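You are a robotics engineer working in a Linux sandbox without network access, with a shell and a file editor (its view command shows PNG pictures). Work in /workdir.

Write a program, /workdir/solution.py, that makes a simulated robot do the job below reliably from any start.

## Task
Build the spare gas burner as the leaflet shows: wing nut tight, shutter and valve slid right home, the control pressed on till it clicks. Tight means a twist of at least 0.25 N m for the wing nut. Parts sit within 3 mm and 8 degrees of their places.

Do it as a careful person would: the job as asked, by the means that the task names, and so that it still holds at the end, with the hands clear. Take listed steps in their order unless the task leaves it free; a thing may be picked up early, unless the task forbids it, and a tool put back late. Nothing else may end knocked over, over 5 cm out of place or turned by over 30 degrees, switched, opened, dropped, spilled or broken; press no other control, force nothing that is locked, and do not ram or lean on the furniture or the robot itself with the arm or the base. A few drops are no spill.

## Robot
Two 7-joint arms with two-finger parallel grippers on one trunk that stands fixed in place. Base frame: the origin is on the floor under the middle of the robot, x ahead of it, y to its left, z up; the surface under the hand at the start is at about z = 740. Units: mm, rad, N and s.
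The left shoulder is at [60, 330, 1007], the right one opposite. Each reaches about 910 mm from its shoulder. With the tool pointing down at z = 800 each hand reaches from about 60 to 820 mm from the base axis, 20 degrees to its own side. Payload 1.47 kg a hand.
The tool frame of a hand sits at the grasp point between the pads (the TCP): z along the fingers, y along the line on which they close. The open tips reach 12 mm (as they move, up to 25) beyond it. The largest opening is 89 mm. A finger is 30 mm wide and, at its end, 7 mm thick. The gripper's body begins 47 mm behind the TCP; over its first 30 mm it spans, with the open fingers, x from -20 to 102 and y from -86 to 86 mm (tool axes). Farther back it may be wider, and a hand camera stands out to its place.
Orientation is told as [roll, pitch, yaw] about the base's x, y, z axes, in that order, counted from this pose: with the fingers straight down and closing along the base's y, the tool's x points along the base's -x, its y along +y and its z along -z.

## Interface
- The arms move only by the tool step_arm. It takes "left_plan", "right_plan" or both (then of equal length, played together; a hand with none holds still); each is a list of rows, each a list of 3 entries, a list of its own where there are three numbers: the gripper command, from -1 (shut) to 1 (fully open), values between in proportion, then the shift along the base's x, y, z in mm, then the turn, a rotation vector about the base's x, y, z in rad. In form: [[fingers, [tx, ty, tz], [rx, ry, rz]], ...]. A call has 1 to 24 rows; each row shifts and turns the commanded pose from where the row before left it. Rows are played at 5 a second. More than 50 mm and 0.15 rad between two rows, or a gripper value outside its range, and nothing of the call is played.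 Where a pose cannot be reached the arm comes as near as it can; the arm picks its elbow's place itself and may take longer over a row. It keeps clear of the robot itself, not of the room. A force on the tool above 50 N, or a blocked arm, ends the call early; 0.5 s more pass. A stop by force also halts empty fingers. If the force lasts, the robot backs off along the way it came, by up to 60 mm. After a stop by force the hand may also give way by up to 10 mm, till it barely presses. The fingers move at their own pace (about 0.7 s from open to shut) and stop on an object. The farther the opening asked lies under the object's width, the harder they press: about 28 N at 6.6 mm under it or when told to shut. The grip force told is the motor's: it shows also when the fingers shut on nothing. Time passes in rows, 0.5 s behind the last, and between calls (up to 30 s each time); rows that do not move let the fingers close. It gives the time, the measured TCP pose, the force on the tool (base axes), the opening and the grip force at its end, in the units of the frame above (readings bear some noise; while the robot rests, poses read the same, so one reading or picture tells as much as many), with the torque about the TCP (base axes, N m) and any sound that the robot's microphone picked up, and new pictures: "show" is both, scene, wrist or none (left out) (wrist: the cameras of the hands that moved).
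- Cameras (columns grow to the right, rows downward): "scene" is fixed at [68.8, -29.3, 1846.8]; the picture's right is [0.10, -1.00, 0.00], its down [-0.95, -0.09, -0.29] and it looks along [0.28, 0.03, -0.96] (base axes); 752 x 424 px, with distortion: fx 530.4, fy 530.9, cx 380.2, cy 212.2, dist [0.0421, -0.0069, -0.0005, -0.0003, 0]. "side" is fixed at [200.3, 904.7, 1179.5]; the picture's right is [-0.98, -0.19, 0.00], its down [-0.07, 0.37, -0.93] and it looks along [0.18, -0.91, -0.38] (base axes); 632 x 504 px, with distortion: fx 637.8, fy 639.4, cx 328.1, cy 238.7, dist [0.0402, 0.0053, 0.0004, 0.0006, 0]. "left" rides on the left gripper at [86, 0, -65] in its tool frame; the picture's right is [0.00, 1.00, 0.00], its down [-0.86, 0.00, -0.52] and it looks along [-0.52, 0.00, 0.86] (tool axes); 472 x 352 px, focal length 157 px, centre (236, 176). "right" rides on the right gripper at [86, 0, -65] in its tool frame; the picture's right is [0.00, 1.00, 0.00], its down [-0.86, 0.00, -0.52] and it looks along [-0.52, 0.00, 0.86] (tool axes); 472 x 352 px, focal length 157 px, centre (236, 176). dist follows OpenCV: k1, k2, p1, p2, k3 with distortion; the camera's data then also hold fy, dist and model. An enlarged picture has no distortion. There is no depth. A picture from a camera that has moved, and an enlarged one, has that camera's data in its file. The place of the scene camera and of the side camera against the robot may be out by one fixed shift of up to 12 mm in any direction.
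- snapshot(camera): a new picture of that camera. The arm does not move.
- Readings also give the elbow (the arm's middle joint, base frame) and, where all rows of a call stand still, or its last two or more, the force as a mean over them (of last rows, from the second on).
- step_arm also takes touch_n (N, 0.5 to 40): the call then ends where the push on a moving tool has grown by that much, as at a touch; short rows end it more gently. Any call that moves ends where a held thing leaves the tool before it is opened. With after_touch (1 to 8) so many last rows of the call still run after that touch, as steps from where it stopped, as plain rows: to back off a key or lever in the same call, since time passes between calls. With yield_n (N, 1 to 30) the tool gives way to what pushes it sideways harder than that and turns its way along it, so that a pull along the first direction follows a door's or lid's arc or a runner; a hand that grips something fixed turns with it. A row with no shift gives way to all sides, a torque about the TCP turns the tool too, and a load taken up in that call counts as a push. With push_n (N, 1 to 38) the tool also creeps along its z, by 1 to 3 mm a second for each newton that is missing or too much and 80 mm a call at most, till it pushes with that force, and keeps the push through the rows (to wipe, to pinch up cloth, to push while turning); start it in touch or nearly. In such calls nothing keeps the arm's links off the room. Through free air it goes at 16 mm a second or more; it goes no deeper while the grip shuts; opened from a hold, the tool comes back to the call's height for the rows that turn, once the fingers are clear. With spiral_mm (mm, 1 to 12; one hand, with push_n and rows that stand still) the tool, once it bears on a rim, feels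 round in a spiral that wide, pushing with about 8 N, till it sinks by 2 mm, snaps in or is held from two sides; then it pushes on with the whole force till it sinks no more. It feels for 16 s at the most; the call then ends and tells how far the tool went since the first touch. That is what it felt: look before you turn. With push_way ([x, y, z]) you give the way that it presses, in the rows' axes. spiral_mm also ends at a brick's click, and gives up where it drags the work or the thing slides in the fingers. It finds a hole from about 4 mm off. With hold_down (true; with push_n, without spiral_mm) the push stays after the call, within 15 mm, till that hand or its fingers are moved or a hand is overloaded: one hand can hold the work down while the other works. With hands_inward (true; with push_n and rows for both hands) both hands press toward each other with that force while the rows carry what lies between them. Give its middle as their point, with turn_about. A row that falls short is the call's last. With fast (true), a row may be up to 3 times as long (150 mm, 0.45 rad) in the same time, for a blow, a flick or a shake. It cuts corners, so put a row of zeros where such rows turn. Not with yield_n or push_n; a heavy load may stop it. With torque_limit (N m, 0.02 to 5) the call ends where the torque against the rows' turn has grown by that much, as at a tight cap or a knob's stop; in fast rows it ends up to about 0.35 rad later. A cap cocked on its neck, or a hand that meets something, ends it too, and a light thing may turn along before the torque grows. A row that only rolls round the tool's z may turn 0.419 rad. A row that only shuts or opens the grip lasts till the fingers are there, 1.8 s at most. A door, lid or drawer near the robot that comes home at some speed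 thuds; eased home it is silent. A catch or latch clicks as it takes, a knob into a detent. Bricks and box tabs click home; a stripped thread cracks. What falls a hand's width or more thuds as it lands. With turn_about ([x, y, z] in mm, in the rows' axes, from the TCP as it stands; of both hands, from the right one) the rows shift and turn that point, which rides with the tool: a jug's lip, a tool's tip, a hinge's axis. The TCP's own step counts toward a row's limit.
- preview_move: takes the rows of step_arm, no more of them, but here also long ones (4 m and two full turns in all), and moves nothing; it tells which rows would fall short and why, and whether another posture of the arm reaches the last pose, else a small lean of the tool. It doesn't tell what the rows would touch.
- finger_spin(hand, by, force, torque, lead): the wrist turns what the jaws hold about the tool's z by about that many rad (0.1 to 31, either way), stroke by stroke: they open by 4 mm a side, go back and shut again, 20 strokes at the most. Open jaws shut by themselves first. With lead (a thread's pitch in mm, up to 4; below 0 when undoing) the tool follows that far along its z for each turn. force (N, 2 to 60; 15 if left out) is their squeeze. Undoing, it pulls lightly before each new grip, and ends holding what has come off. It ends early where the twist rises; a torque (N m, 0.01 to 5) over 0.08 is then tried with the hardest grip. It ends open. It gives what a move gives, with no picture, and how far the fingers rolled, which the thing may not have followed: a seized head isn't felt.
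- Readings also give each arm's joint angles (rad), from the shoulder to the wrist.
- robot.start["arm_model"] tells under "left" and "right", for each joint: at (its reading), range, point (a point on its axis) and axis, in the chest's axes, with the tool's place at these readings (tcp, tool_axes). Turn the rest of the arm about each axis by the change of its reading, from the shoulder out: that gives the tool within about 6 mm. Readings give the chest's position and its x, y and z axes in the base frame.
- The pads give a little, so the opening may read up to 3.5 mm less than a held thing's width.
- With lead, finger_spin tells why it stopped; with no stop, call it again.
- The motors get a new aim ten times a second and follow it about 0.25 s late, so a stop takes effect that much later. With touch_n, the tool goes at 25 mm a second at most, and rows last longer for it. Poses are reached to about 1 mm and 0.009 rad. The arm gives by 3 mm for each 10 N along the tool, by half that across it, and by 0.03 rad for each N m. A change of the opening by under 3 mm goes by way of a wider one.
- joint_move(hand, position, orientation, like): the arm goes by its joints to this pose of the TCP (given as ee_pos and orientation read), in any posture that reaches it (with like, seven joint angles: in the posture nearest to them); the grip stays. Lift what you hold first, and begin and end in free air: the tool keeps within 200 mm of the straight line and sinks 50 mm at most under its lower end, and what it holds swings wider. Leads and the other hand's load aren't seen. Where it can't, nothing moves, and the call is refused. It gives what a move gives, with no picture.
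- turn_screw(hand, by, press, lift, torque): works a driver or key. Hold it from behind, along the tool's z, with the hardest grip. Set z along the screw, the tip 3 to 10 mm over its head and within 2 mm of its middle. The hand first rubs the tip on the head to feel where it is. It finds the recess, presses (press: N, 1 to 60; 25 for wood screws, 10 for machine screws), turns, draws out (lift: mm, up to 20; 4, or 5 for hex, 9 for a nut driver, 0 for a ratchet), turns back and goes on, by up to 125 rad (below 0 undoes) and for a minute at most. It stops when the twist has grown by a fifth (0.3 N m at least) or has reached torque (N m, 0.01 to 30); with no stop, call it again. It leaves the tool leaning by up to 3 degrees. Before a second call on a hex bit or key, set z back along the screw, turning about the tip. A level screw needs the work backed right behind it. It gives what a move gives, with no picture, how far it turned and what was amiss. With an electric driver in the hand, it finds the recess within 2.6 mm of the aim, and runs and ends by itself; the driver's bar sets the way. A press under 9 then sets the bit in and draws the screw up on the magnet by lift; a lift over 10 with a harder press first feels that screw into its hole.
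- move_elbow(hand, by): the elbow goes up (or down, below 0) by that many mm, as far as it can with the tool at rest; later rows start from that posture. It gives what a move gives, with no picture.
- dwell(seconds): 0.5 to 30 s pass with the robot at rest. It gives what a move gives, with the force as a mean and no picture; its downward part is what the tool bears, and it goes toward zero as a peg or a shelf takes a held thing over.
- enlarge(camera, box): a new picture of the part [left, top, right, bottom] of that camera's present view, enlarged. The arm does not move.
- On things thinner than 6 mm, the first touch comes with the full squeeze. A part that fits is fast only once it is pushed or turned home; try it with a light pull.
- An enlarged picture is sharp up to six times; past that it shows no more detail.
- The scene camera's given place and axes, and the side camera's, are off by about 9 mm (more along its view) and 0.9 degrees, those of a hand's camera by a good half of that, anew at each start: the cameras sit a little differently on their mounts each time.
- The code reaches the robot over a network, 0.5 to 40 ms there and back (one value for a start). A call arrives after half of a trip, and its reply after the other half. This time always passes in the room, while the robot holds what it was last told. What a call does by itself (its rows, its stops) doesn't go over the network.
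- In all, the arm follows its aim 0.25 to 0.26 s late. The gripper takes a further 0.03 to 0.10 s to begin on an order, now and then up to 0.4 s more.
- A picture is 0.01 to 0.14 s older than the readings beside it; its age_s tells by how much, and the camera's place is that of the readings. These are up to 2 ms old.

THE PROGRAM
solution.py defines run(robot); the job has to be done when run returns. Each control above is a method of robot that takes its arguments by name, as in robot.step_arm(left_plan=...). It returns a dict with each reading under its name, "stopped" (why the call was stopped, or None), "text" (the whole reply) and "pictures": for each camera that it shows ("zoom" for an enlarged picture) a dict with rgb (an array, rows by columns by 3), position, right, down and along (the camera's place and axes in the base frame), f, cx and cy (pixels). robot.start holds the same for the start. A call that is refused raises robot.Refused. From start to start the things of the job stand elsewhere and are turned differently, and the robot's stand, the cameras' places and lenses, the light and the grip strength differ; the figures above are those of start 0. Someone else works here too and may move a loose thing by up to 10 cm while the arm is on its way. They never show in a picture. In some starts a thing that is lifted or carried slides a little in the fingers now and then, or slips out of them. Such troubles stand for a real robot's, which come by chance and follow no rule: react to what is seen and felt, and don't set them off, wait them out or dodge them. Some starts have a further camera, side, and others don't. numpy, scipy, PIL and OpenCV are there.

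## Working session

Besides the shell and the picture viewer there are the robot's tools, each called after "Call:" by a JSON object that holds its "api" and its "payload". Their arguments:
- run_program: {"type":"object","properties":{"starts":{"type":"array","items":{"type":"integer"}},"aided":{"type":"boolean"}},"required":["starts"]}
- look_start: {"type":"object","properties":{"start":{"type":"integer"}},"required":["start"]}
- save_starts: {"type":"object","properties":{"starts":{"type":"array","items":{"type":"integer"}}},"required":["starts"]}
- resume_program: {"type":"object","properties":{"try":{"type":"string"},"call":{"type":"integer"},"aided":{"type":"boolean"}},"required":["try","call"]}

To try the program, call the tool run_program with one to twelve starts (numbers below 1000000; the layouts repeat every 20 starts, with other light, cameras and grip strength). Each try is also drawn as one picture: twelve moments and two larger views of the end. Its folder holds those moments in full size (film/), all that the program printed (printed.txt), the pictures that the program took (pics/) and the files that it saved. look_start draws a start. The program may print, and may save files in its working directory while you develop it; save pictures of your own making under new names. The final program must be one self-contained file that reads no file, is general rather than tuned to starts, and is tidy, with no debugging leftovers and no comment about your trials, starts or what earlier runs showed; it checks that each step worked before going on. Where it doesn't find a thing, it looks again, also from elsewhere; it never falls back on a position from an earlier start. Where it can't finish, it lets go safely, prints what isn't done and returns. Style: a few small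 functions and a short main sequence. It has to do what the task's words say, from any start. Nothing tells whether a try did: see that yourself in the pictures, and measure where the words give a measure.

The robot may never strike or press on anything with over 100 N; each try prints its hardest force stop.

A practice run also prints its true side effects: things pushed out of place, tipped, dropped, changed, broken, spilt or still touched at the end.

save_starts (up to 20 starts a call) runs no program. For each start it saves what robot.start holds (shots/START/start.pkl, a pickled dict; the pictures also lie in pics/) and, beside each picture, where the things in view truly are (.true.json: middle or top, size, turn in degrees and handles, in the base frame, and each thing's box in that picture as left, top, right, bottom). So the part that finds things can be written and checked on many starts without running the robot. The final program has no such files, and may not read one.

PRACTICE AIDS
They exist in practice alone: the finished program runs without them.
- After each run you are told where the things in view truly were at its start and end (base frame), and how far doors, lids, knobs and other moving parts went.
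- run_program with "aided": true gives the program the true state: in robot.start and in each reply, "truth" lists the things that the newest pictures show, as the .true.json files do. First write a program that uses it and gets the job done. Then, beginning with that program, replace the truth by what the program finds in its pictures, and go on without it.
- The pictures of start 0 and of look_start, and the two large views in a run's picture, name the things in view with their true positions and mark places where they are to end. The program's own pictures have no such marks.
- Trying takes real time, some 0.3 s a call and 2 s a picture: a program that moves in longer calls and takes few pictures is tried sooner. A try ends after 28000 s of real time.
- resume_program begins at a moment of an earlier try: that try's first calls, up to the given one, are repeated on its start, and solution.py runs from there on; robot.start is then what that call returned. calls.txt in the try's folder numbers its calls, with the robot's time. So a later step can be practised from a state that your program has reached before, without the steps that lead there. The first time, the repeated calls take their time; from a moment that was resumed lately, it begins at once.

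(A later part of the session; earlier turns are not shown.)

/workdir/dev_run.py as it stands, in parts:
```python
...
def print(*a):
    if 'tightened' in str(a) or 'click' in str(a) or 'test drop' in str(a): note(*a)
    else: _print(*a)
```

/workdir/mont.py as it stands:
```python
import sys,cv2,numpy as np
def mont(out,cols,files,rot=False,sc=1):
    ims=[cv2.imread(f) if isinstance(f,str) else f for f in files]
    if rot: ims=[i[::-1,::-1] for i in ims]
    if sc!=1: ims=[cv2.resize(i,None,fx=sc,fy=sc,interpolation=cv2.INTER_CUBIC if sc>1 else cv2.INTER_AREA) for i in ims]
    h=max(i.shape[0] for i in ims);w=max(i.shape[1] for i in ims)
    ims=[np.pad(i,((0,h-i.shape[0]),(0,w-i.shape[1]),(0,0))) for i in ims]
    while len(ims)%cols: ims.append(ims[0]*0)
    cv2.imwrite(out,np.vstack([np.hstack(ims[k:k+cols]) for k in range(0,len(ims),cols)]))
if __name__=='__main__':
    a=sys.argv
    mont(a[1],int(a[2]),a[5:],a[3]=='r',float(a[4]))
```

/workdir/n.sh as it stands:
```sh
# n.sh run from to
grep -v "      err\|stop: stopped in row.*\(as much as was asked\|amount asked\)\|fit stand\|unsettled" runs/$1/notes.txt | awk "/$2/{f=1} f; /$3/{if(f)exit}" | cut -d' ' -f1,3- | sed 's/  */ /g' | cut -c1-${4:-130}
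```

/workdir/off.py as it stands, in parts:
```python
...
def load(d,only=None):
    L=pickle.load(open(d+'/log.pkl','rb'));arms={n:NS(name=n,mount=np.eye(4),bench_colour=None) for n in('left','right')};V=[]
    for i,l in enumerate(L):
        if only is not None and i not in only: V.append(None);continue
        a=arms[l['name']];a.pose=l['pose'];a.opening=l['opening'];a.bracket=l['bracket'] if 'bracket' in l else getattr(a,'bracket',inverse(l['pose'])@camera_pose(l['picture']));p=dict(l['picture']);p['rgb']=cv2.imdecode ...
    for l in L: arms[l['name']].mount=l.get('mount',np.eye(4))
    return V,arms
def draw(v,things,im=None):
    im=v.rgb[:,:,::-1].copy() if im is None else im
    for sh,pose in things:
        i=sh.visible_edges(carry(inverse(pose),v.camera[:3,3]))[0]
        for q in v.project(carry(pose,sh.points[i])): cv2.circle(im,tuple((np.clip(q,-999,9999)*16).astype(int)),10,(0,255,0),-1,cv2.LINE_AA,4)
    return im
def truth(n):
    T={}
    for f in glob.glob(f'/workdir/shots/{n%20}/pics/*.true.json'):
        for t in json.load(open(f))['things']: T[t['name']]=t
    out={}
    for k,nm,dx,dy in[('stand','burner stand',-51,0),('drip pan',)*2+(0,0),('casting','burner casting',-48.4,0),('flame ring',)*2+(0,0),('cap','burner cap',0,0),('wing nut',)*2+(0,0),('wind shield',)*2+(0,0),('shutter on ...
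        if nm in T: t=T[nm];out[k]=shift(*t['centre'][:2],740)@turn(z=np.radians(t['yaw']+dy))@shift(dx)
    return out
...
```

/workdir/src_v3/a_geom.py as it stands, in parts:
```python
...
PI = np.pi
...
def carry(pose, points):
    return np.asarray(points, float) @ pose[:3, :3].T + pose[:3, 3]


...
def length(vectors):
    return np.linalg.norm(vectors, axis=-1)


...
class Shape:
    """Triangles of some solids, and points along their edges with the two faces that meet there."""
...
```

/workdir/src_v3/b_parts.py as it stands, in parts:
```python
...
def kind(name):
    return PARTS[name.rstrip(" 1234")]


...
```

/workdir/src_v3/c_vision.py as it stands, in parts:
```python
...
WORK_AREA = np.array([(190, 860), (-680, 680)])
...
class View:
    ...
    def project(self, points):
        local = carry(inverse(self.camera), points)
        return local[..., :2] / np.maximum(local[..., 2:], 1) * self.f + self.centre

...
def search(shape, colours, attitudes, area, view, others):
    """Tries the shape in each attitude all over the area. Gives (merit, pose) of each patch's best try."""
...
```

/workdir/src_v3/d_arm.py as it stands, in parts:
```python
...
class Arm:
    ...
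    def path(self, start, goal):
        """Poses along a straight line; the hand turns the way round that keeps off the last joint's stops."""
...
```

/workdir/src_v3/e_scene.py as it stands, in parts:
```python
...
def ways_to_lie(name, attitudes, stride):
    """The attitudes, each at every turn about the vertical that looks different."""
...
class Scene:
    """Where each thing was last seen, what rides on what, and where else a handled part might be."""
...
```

View /tmp/m.png

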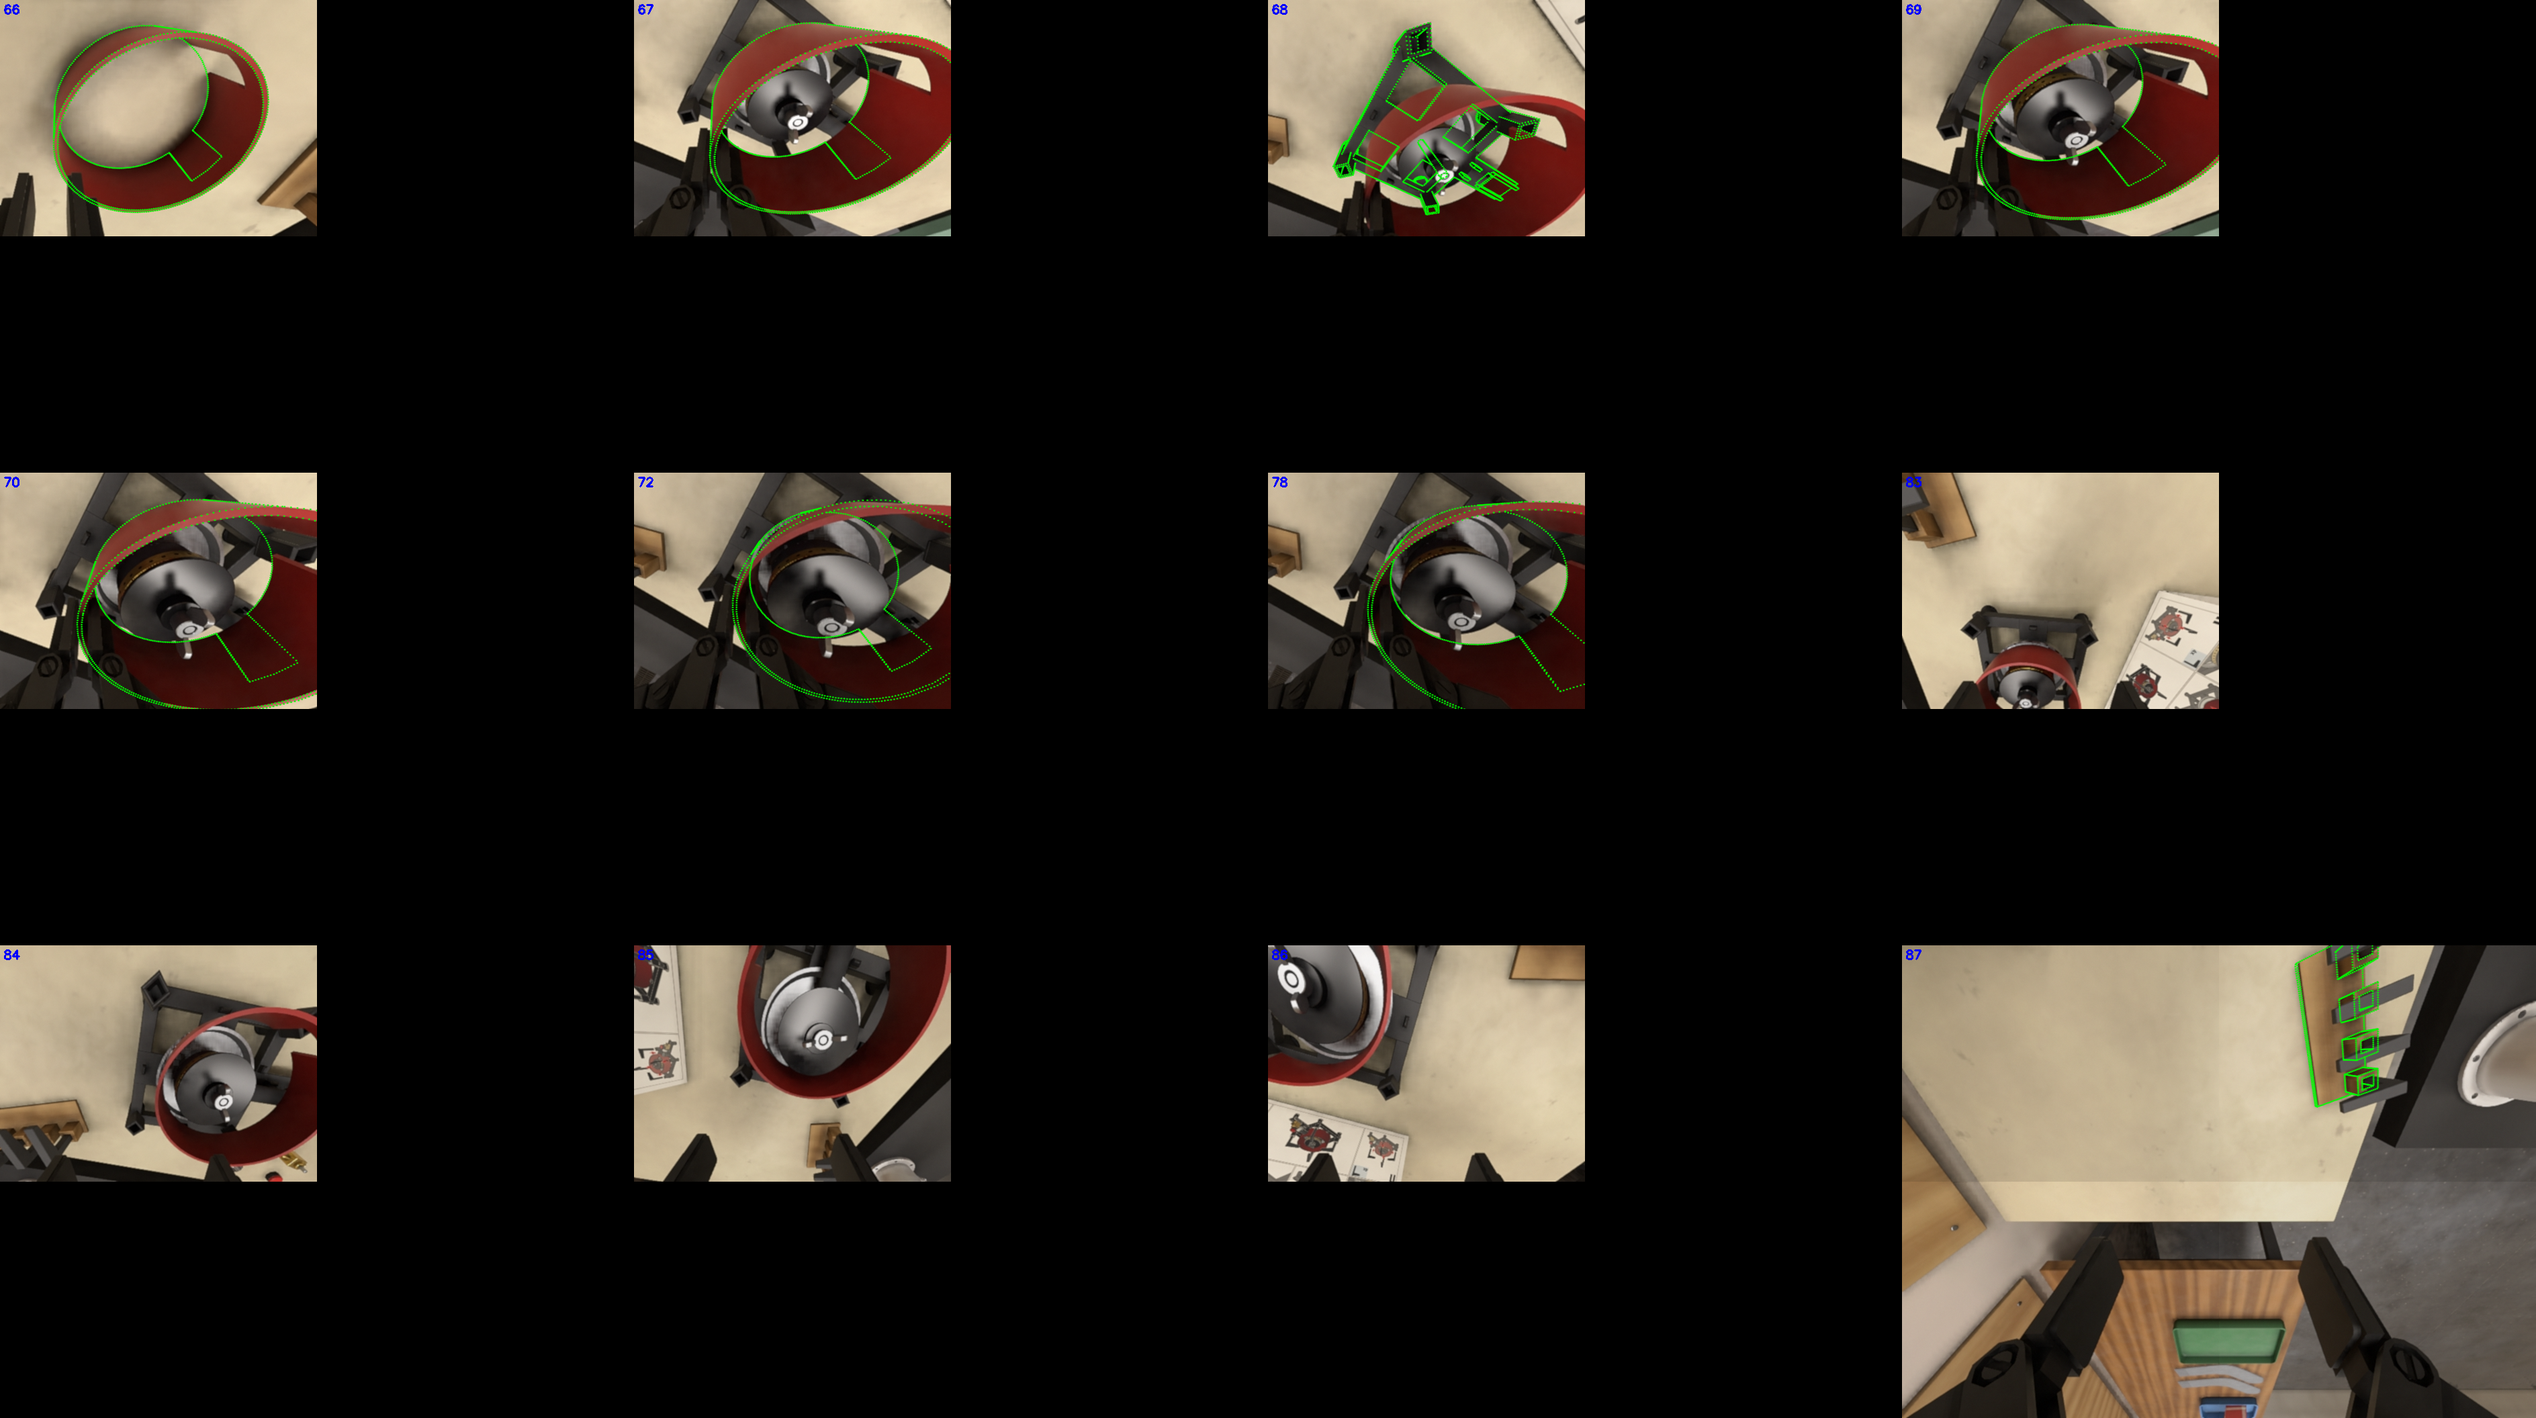

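```bash
cd /workdir && cat > /tmp/a.py <<'E'
import sys;sys.path.insert(0,'/workdir')
from off import *
import re
for d in sorted(glob.glob('/workdir/runs/02[13]_*')):
    L=[l for l in open(d+'/notes.txt')];S=pickle.load(open(d+'/states.pkl','rb'))
    if 9 not in S: continue
    st=pickle.loads(S[9][1])[1]['stand'];va=pickle.loads(S[8][1])[2]['valve'][1];co=pickle.loads(S[9][1])[2]['control'][1]
    seg=[l for l in L if l.split()[0].isdigit() and S[8][0]<int(l.split()[0])<=S[9][0]]
    A=[np.array([float(x) for x in re.findall(r'-?\d+\.\d',l.split('after')[1])][:3])@st[:3,:3] for l in seg if ' after ' in l]
    print(d[-3:],'spindle',(carry(va,(0,0,55))[:2]-(151.3,0)).round(1),'ctl',(carry(co,(0,0,8))[:2]-(151.3,0)).round(1),' '.join('(%.1f %.1f|%.0f)'%(-a[0],-a[1],-a[2]) for a in A))
E
python /tmp/a.py; sh n.sh 023_start202 "plan control" "plan pot" 150 | tail -14; grep -c . runs/023_start20[14]/notes.txt; grep "plan " runs/023_start20[14]/notes.txt | cut -d/ -f2- | cut -c7-90 | head -24
```

```text
111 spindle [-0.5  0. ] ctl [-0.3 -0.4] (0.5 0.3|10) (0.3 0.4|10) (0.1 1.1|11) (1.4 -0.5|9) (-1.3 0.2|12) (1.4 1.2|11) (-0.6 -2.5|12) (-0.1 1.8|12) (1.9 0.3|1)
114 spindle [-1.3 -0.3] ctl [-0.5  0.7] (-0.4 -0.2|11) (-0.4 0.4|11) (1.0 0.4|10) (0.3 -0.5|10) (-1.4 -0.0|12) (1.0 0.8|2)
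115 spindle [1.4 0.2] ctl [-0.5 -0.5] (-0.5 -0.4|11) (0.1 -0.3|11) (-0.1 1.3|12) (-0.2 -1.0|11) (-0.6 1.0|11) (1.7 1.6|10) (-0.2 -0.8|11) (-1.0 1.2|11) (1.0 1.1|10) (-1.9 -0.9|11) (0.1 3.2|12) (0.5 -1.7|11) (-2.3 1.1|12) (2.6 2.2|11) (-1.3 -2.3|11) (-0.3 0.6|11) (0.5 0.0|1)
120 spindle [0.2 0.5] ctl [-0.4  0.6] (-0.3 0.6|12) (-0.6 -0.6|12) (0.2 1.5|11) (0.5 -0.6|11) (-1.4 0.1|12) (1.1 0.5|10) (-0.5 -1.3|11) (-1.3 1.8|11) (1.9 0.1|1)
123 spindle [-0.3 -0.2] ctl [-0.5  0.1] (0.6 -0.2|10) (-0.6 -0.4|12) (0.4 0.9|11) (1.1 -0.3|10) (-1.9 0.1|12) (1.6 1.0|10) (0.4 -0.9|10) (-0.2 1.8|11) (1.1 -0.9|1)
125 spindle [-0.5  0.6] ctl [-0.3  0.5] (0.4 0.8|10) (-0.3 0.1|10) (0.8 0.9|10) (0.5 -0.8|10) (-1.1 0.7|11) (1.1 -0.5|1)
127 spindle [ 0.4 -0.1] ctl [-0.4 -0.1] (0.2 0.9|11) (-1.4 -0.6|11) (-1.3 1.9|12) (0.7 -0.9|10) (-0.4 0.2|10) (0.9 0.6|9) (0.1 -0.4|10) (-1.0 1.9|11) (1.5 -0.5|1)
130 spindle [-0.4  0.4] ctl [-0.3  0.7] (0.9 0.4|10) (-0.2 0.2|11) (0.6 1.4|10) (-0.6 -1.0|11) (-1.1 -0.5|12) (1.6 0.9|1)
133 spindle [-0.6 -0.4] ctl [-0.5 -0.1] (0.7 0.6|9) (0.3 0.5|9) (0.1 -0.4|0)
136 spindle [-0.4  0.3] ctl [-0.   0.5] (0.1 -0.9|10) (0.7 -0.0|10) (0.0 0.4|10) (0.7 -0.8|10) (-1.7 0.4|11) (0.6 0.7|1)
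137 spindle [-0.2  0.4] ctl [-0.3  0.4] (0.1 0.4|10) (0.1 0.2|10) (-0.5 0.9|10) (-0.1 0.0|10) (-0.5 1.0|11) (1.5 0.4|9) (-0.8 -0.6|10) (-0.9 1.6|12) (2.2 -1.1|1)
138 spindle [-0.2  0.4] ctl [-0.2 -0.4] (1.7 0.2|9) (-1.0 0.6|11) (-0.8 1.2|11) (1.0 -0.7|10) (-1.2 1.1|12) (1.4 2.1|10) (-0.5 -1.6|11) (-0.6 1.3|11) (1.7 -0.9|9) (-0.5 -0.9|11) (0.4 2.0|12) (1.2 -1.6|10) (-3.1 1.8|12) (2.5 0.9|10) (-1.7 -2.3|12) (-0.8 2.3|12) (1.1 -0.8|1)
200 spindle [-0.4 -0.4] ctl [-0.4 -0.1] (-0.3 -0.0|1)
201 spindle [-0.7 -0.3] ctl [-0.4  0. ] (0.1 -0.3|9) (0.2 -0.4|9) (0.4 1.2|10) (0.3 -0.8|1)
202 spindle [-1.6  0.4] ctl [-0.1 -0.3] (0.0 -0.1|10) (0.9 0.0|10) (0.0 -1.4|9) (0.4 -1.2|9) (0.9 -1.5|9) (0.1 -1.8|9) (0.8 -0.6|1)
203 spindle [0.  0.1] ctl [-0.1  0.5] (1.0 1.1|10) (1.0 1.0|10) (1.3 3.0|11) (1.0 0.3|1)
204 spindle [-0.6  0.2] ctl [0.3 0.4] (0.5 0.5|0)
206 spindle [-0.2 -0.1] ctl [-0.4  0.2] (-0.6 0.0|10) (0.3 -0.0|9) (0.4 0.5|9) (0.8 0.1|0)
207 spindle [-0.1  0.2] ctl [-0.3  0.4] (0.5 0.4|1)
208 spindle [-0.9 -0.3] ctl [-0.3 -0.1] (-0.0 -0.5|1)
209 spindle [0.1 0.2] ctl [0.3 0.6] (-0.3 1.2|10) (-0.6 1.5|9) (0.6 2.2|10) (0.4 1.6|8) (1.1 1.3|8) (2.3 2.0|9) (1.3 0.6|-0)
210 spindle [-0.5 -0. ] ctl [-0.4  0.8] (0.5 0.8|1)
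211 spindle [-0.6  0.6] ctl [-0.7  0.6] (-0.4 0.2|10) (0.2 0.1|9) (-0.5 1.4|10) (0.1 0.2|9) (-1.4 0.8|10) (0.5 0.9|1)
504 press [0.9 -1.3 3.2] [492.3 51.2 827.6]
505 press [-2.7 -0.3 6.9] [492.6 51.3 827.4]
506 SOUND ['heard: snap']
506 press [-3.2 -3.1 8.6] [493.1 51.4 826.7]
506 control: heard it click
515 leant [0.8 1.3 2.8]
520 fit control [96, 98] 0.72 [492.6 50.6 828.7] moved [-0.0 -0.0 0.8 | -1.0 -4.0 -10.3]
520 fit control [96, 98] 0.85 [491.9 47.7 826.9] moved [-0.7 -2.9 -1.0 | -7.5 -0.6 -5.7]
520 seated control [-1.3 0.2 -0.5] 7.68
520 SETBACK control it does not seem to sit right
537 locate control 0.70 0.78 [492.2 49.7 836.1] [-0.0 0.0 1.0] 99
537 seated control [-0.1 -0.4 -0.2] 2.50
537 seated control [-0.1 -0.4 -0.2] 2.50
537 plan pot support 1 left 5 0.04 0.24 0.00 stand
runs/023_start201/notes.txt:385
runs/023_start204/notes.txt:373
art201/notes.txt:92 100.8 plan drip pan right 1 0.08 0.36 0.00 stand
art201/notes.txt:133 188.2 plan drip pan right 0 0.08 0.55 0.00 stand
art201/notes.txt:162 233.3 plan casting right 0 0.09 0.36 0.00 stand
art201/notes.txt:195 274.8 plan flame ring right 0 0.00 0.46 0.00 stand
art201/notes.txt:219 307.6 plan cap right 0 0.00 0.61 0.00 stand
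art201/notes.txt:434 498.7 plan wing nut right 0 0.00 0.99 0.00 stand
art201/notes.txt:581 680.2 plan wind shield left 7 0.03 0.07 0.00 stand
art201/notes.txt:615 727.8 plan shutter right 1 0.29 0.11 0.00 stand
art201/notes.txt:651 776.4 plan valve right 1 0.00 1.23 0.00 stand
art201/notes.txt:681 818.5 plan control right 0 0.00 0.04 0.00 stand
art201/notes.txt:742 886.2 plan pot support 1 right 5 1.54 0.89 0.00 stand
art201/notes.txt:779 932.3 plan pot support 2 left 1 0.72 0.13 0.00 stand
art201/notes.txt:820 989.1 plan pot support 3 left 5 0.03 0.17 0.00 stand
art201/notes.txt:853 1026.8 plan pot support 4 left 5 0.04 0.16 0.00 stand
art204/notes.txt:92 101.0 plan drip pan right 0 0.08 0.47 0.00 stand
art204/notes.txt:124 180.2 plan casting left 1 0.05 0.24 0.00 stand
art204/notes.txt:162 237.7 plan casting right 0 0.55 0.33 0.00 stand
art204/notes.txt:198 299.1 plan flame ring right 0 0.00 0.63 0.00 stand
art204/notes.txt:229 337.3 plan cap right 0 0.00 0.75 0.00 stand
art204/notes.txt:439 523.6 plan wing nut right 0 0.02 1.17 0.00 stand
art204/notes.txt:579 697.0 plan wind shield left 7 0.55 0.05 0.00 stand
art204/notes.txt:613 747.5 plan shutter right 1 0.47 0.08 0.00 stand
art204/notes.txt:658 805.9 plan valve right 0 0.00 1.01 0.00 stand
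art204/notes.txt:702 855.0 plan control right 0 0.02 0.02 0.00 stand
```

```bash
cd /workdir && awk '$1>=219 && $1<=434' runs/023_start201/notes.txt | cut -c1-140 | head -50; sed -n '240,250p;300,303p' runs/023_start201/calls.txt | cut -c1-200
```

```text
219 307.6   fit flame ring [37, 39] 0.97 [619.8 18.5 816.0] moved [0.2 -0.0 -0.4 | -0.5 0.4 4.3]
219 307.6   fit flame ring [37, 39] 0.97 [620.2 18.8 816.5] moved [0.6 0.2 0.0 | -0.1 -0.0 3.3]
219 307.6 seated flame ring [-0.2 -0.3 0.5] 0.15
219 307.6 plan cap right 0 0.00 0.61 0.00 stand
223 316.7   fit cap [40] 0.88 [645.9 -458.7 740.0] moved [-1.8 0.6 0.0 | 0.0 0.0 2.2]
228 322.5       err 4 [0.1 0.1 -0.2 | 0.3 0.1 0.1]
230 324.5       err 1 [-0.3 0.1 -0.2 | 0.2 0.1 0.1]
231 325.5 grip 27.30 [0.3 -0.2 1.8] [0.096, 0.723, -0.377, 1.653, 0.337, 0.831, -0.257] -0.05
235 333.7 carried 27.30 [-0.9 0.7 -2.4] [0.609, 0.733, -0.086, 1.18, 0.065, 1.23, -0.318] -0.29
236 333.7   fit cap [41] 0.75 [619.7 17.9 871.2] moved [-0.6 -0.6 -0.2 | -0.4 0.2 0.0]
237 333.7   fit stand [42] 0.68 [620.4 18.6 740.0] moved [-0.1 -0.1 0.0 | -0.0 0.0 0.1]
240 337.1       err 3 [-0.3 0.4 0.0 | 0.2 -0.2 0.1]
240 337.1       err 0 [-0.3 0.4 -0.0 | 0.2 -0.2 0.1]
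241 338.6    stop: stopped in row 4 (right hand): the force on the tool changed by as much as was asked; the commanded pose now l
241 338.6 after [-0.3 0.6 -20.6 | 0.2 -0.2 0.1] [0.7 0.3 -1.3] True
242 338.6   fit cap [43] 0.65 [620.8 17.9 853.6] moved [-0.0 -0.0 0.0 | -0.0 0.0 -0.0]
242 338.6   fit cap [43] 0.69 [620.5 17.7 853.5] moved [-0.3 -0.3 -0.1 | -1.4 1.4 -0.0]
247 342.6       err 5 [0.6 0.2 -0.5 | 0.3 -0.2 0.1]
248 343.8    stop: stopped in row 3 (right hand): the force on the tool changed by as much as was asked; the commanded pose now l
248 343.8 after [-0.0 -0.3 -21.0 | 0.3 -0.2 0.1] [-0.4 -0.3 -1.5] True
249 343.8   fit cap [44] 0.61 [620.5 18.8 854.0] moved [-0.0 -0.0 0.0 | -0.0 0.0 -0.0]
249 343.8   fit cap [44] 0.72 [620.1 18.5 853.9] moved [-0.4 -0.3 -0.1 | -1.5 1.6 0.4]
252 346.4       err 3 [-0.5 -0.3 0.1 | 0.3 -0.2 0.1]
253 347.5    stop: stopped in row 3 (right hand): the force on the tool changed by as much as was asked; the commanded pose now l
253 347.5 after [-1.0 0.3 -21.5 | 0.3 -0.4 0.1] [-0.5 -0.2 -1.6] True
254 347.5   fit cap [45] 0.62 [621.5 18.2 854.5] moved [-0.0 -0.0 0.0 | -0.0 0.0 -0.0]
254 347.5   fit cap [45] 0.72 [621.0 17.7 854.4] moved [-0.5 -0.5 -0.1 | -2.1 2.3 -1.2]
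256 349.4       err 2 [-0.0 0.4 -0.2 | 0.3 -0.3 0.1]
257 352.1    stop: stopped in row 10 (right hand): the force on the tool changed by as much as was asked; the commanded pose now 
257 352.1 after [0.6 1.3 -0.2 | 0.3 -0.2 0.1] [0.2 0.7 0.4] True
258 352.1   fit cap [46] 0.75 [619.9 17.2 833.2] moved [-0.0 -0.0 0.0 | -0.0 0.0 0.0]
258 352.1   fit cap [46] 0.76 [619.8 17.2 833.4] moved [-0.0 -0.0 0.2 | -0.4 -0.1 -0.3]
262 356.6   fit stand [48] 0.68 [620.3 18.5 740.0] moved [-0.1 -0.1 0.0 | 0.0 0.0 -0.1]
263 356.6   fit cap [47, 49] 0.79 [620.0 17.2 832.9] moved [0.1 -0.0 -0.2 | -0.6 0.2 -3.0]
263 356.6   fit cap [47, 49] 0.79 [620.4 17.4 833.3] moved [0.5 0.2 0.1 | -0.3 0.5 -0.6]
263 356.6 seated cap [1.2 -0.4 -0.1] 0.97
319 400.1   fit stand [55, 52, 54, 51] 0.75 [620.6 18.9 740.0] moved [0.3 0.4 -0.0 | -0.0 0.0 -0.1]
319 400.1   fit wind shield [51, 52, 50] 0.69 [741.1 270.1 740.0] moved [0.2 -0.3 0.0 | 0.0 0.0 0.8]
319 400.1   fit holder [51, 52, 50] 0.55 [458.9 243.9 740.0] moved [-0.1 -0.4 0.0 | -0.0 0.0 -0.1]
319 400.1   fit shutter rest [55, 54] 0.71 [454.4 -138.8 740.0] moved [-0.2 0.1 0.0 | -0.0 0.0 0.3]
319 400.1   fit valve [54, 55] 0.52 [468.6 -219.8 740.0] moved [-0.1 0.4 0.0 | 0.0 0.0 0.2]
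319 400.1   fit control [54, 53] 0.81 [411.7 -295.3 740.0] moved [0.1 0.5 0.0 | -0.0 0.0 -22.3]
319 400.1 locate wing nut 0.53 0.23 [444.1 590.6 749.3] [0.0 -0.0 1.0] 50
375 446.7   fit stand [61, 58, 60, 57] 0.82 [620.2 18.5 740.0] moved [-0.4 -0.4 0.0 | 0.0 0.0 -0.0]
375 446.7   fit wind shield [57, 58, 56] 0.77 [740.1 269.7 740.0] moved [-1.0 -0.3 0.0 | 0.0 0.0 0.3]
375 446.7   fit holder [57, 58, 56] 0.76 [459.4 244.2 740.0] moved [0.4 0.3 0.0 | -0.0 0.0 0.2]
375 446.7   fit shutter rest [61, 60] 0.80 [453.0 -139.8 740.0] moved [-1.4 -0.9 0.0 | 0.0 -0.0 -0.5]
375 446.7   fit valve [61, 60] 0.64 [467.4 -219.4 740.0] moved [-1.1 0.3 0.0 | -0.0 -0.0 0.6]
375 446.7   fit control [60, 61] 0.70 [410.8 -297.0 740.0] moved [-0.9 -1.6 0.0 | 0.0 0.0 -9.6]
375 446.7 locate wing nut 0.57 0.28 [359.6 -584.6 749.3] [0.0 -0.0 1.0] 56
240 337.1 s step_arm
241 338.6 s step_arm
242 338.6 s enlarge
243 339.7 s step_arm
244 340.4 s step_arm
245 341.1 s step_arm
246 341.9 s step_arm
247 342.6 s step_arm
248 343.8 s step_arm
249 343.8 s enlarge
250 345.0 s step_arm
300 391.1 s enlarge
301 391.2 s enlarge
302 391.2 s enlarge
303 391.2 s enlarge
```

```bash
cd /workdir && for s in 200 201 202 203 204 205 206 207 208 209 210 211; do echo $s $(grep "locate" runs/023_start$s/notes.txt | awk '$NF==0' | sed 's/.*locate //; s/ \[.*//; s/^.* \([a-z]*\) 0/\1 0/; s/ 0\./ ./g'); done; grep "locate wing" runs/023_start20[14]/notes.txt | cut -c15-120; python - <<'E'
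from off import *
ims=[]
for d,m in(('201',(672,-362,749)),('204',(393,-225,749))):
    V,_=load('runs/023_start'+d,range(6))
    for v in V[3:6]:
        x,y=v.project(np.array([m],float))[0]
        ims.append(cv2.resize(cv2.getRectSubPix(v.rgb[:,:,::-1].copy(),(120,90),(int(x),int(y))),None,fx=3,fy=3))
mont('/tmp/m.png',3,ims,False,1)
E
```

```text
200 stand .78 .35 leaflet .50 .75 shield .93 .75 holder .71 .69 casting .88 .85 pan .97 .79 ring .98 .85 cap .86 .92 rest .77 .65 valve .87 .65 control .95 .82 nut .82 .53
201 stand .81 .37 leaflet .44 .72 shield .96 .62 holder .82 .66 casting .88 .87 pan .97 .71 ring .98 .81 cap .86 .72 rest .76 .54 valve .79 .49 control .93 .84 nut .58 .17
202 stand .81 .29 leaflet .42 .83 shield .93 .67 holder .78 .70 casting .82 .82 pan .96 .85 ring .95 .79 cap .88 .90 rest .78 .65 valve .86 .59 control .95 .70 nut .77 .52
203 stand .78 .37 leaflet .48 .76 shield .94 .66 holder .78 .64 casting .85 .84 pan .97 .81 ring .98 .84 cap .84 .78 rest .73 .52 valve .79 .53 control .90 .67 nut .75 .43
204 stand .74 .33 leaflet .40 .61 shield .94 .65 holder .76 .69 casting .87 .80 pan .97 .78 ring .98 .82 cap .90 .81 rest .76 .20 valve .78 .54 control .94 .70 nut .73 .29
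205 stand .79 .47 leaflet .51 .76 shield .92 .62 holder .75 .68 casting .86 .78 pan .97 .79 ring .97 .86 cap .82 .86 rest .76 .52 valve .83 .59 control .93 .71 nut .80 .52
206 stand .79 .57 leaflet .44 .80 shield .95 .66 holder .72 .70 casting .84 .83 pan .97 .82 ring .96 .77 cap .89 .77 rest .78 .60 valve .77 .56 control .94 .63 nut .70 .51
207 stand .80 .40 leaflet .46 .68 shield .93 .61 holder .76 .64 casting .84 .74 pan .97 .73 ring .96 .84 cap .88 .86 rest .79 .55 valve .76 .60 control .94 .74 nut .79 .48
208 stand .87 .47 leaflet .43 .76 shield .94 .72 holder .77 .60 casting .83 .83 pan .97 .73 ring .97 .76 cap .85 .89 rest .77 .63 valve .84 .66 control .93 .66 nut .79 .54
209 stand .78 .45 leaflet .44 .77 shield .95 .62 holder .79 .60 casting .80 .66 pan .97 .72 ring .96 .82 cap .85 .78 rest .72 .53 valve .84 .44 control .92 .60 nut .76 .42
210 stand .83 .28 leaflet .52 .75 shield .93 .71 holder .81 .64 casting .82 .75 pan .96 .75 ring .98 .86 cap .81 .84 rest .77 .60 valve .87 .67 control .93 .70 nut .77 .48
211 stand .79 .48 leaflet .42 .79 shield .93 .64 holder .79 .62 casting .80 .79 pan .96 .83 ring .97 .82 cap .87 .84 rest .77 .62 valve .82 .64 control .94 .68 nut .80 .38
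201/notes.txt:92 100.8 locate wing nut 0.58 0.17 [354.2 129.6 749.3] [-0.0 0.0 1.0] 0
201/notes.txt:133 188.2 locate wing nut 0.52 0.21 [658.2 -369.4 749.3] [-0.0 0.0 1.0] 15
201/notes.txt:319 400.1 locate wing nut 0.53 0.23 [444.1 590.6 749.3] [0.0 -0.0 1.0] 50
201/notes.txt:375 446.7 locate wing nut 0.57 0.28 [359.6 -584.6 749.3] [0.0 -0.0 1.0] 56
201/notes.txt:434 498.7 locate wing nut 0.66 0.40 [673.3 -362.4 749.3] [0.0 -0.0 1.0] 62
204/notes.txt:92 101.0 locate wing nut 0.73 0.29 [702.9 -19.3 749.3] [-0.0 -0.0 1.0] 0
204/notes.txt:162 237.7 locate wing nut 0.56 0.15 [269.1 204.1 749.3] [0.0 0.0 1.0] 22
204/notes.txt:324 425.2 locate wing nut 0.72 0.24 [702.1 -15.8 749.3] [0.0 0.0 1.0] 48
204/notes.txt:380 472.0 locate wing nut 0.79 0.25 [780.5 -36.7 749.3] [0.0 0.0 1.0] 54
204/notes.txt:439 523.6 locate wing nut 0.78 0.40 [393.3 -225.9 749.3] [-0.0 0.0 1.0] 60
```

View /tmp/m.png

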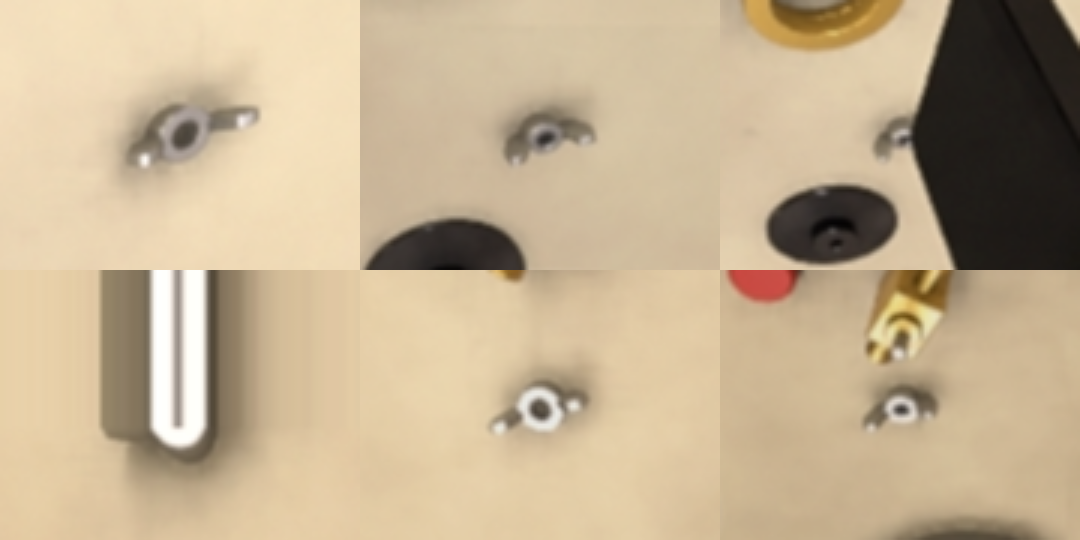

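```bash
cd /workdir && cat > /tmp/a.py <<'E'
import sys;sys.path.insert(0,'/workdir')
from off import *
import off
ims=[]
for n in (201,204):
    d=f'/workdir/runs/023_start{n}';V,_=load(d,range(6));V=V[:6];T=truth(n)
    sc=Scene();_,sc.poses,sc.riders,_=pickle.loads(pickle.load(open(d+'/states.pkl','rb'))[0][1])
    print(list(sc.poses))
    name='wing nut';coarse=Shape(kind(name).solids,kind(name).shape.radius/14);known=[(kind(o).shape,p) for o,p in sc.poses.items()]
    for v in V:
        f=search(coarse,kind(name).colours,ways_to_lie(name,kind(name).attitudes[:1],PI/18),WORK_AREA,v,known)
        print(len(f),*['%.2f(%d,%d)%s'%(m,*p[:2,3],'**' if length(p[:2,3]-T[name][:2,3])<8 else '') for m,p in sorted(f,key=lambda t:-t[0])[:7]])
    ims+=[draw(v,known) for v in V[3:]]
mont('/tmp/m.png',3,ims,False,.7)
E
python /tmp/a.py
```

```text
['stand', 'leaflet', 'wind shield', 'holder', 'pot support 1', 'pot support 2', 'pot support 3', 'pot support 4', 'casting', 'drip pan', 'flame ring', 'cap', 'shutter rest', 'shutter', 'valve', 'control']
16 0.50(211,437) 0.49(277,287) 0.49(245,392) 0.48(356,280) 0.47(241,295) 0.47(252,390) 0.45(371,280)
16 0.58(353,128) 0.52(200,418) 0.52(289,149) 0.50(220,396) 0.50(293,163) 0.49(242,191) 0.45(320,161)
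16 0.55(361,-34) 0.54(244,-20) 0.53(358,-134) 0.52(266,-20) 0.50(241,-123) 0.50(371,-24) 0.48(236,-158)
16 0.55(260,-567) 0.54(299,-545) 0.54(199,-460) 0.53(254,-316) 0.53(310,-521) 0.52(250,-315) 0.51(210,-435)
16 0.51(229,-238) 0.50(250,-240) 0.50(307,-323) 0.50(310,-251) 0.49(310,-323) 0.49(202,-418) 0.48(308,-320)
16 0.55(360,29) 0.50(310,155) 0.49(232,-20) 0.49(241,14) 0.48(266,-33) 0.48(228,-160) 0.48(268,19)
['stand', 'leaflet', 'wind shield', 'holder', 'pot support 1', 'pot support 2', 'pot support 3', 'pot support 4', 'casting', 'drip pan', 'flame ring', 'cap', 'valve', 'control']
16 0.54(202,452) 0.53(240,336) 0.53(258,576) 0.51(224,373) 0.51(223,529) 0.50(200,460) 0.50(257,580)
16 0.78(810,293) 0.71(733,274) 0.71(733,143) 0.70(890,286) 0.69(731,65) 0.68(790,199) 0.68(779,198)
16 0.77(736,-4) 0.74(713,-10) 0.74(708,-53) 0.73(748,-60) 0.72(732,-95) 0.71(734,164) 0.70(713,72)
16 0.60(241,-314) 0.55(192,-450) 0.55(254,-311) 0.54(238,-320) 0.54(260,-321) 0.53(256,-477) 0.52(250,-544)
16 0.72(707,-53) 0.71(748,-60) 0.69(732,-96) 0.67(797,-28) 0.63(700,-143) 0.63(695,-135) 0.63(756,-148)
16 0.75(733,-29) 0.73(703,-20) 0.71(734,143) 0.71(762,-98) 0.69(733,64) 0.69(720,-80) 0.68(712,100)
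```

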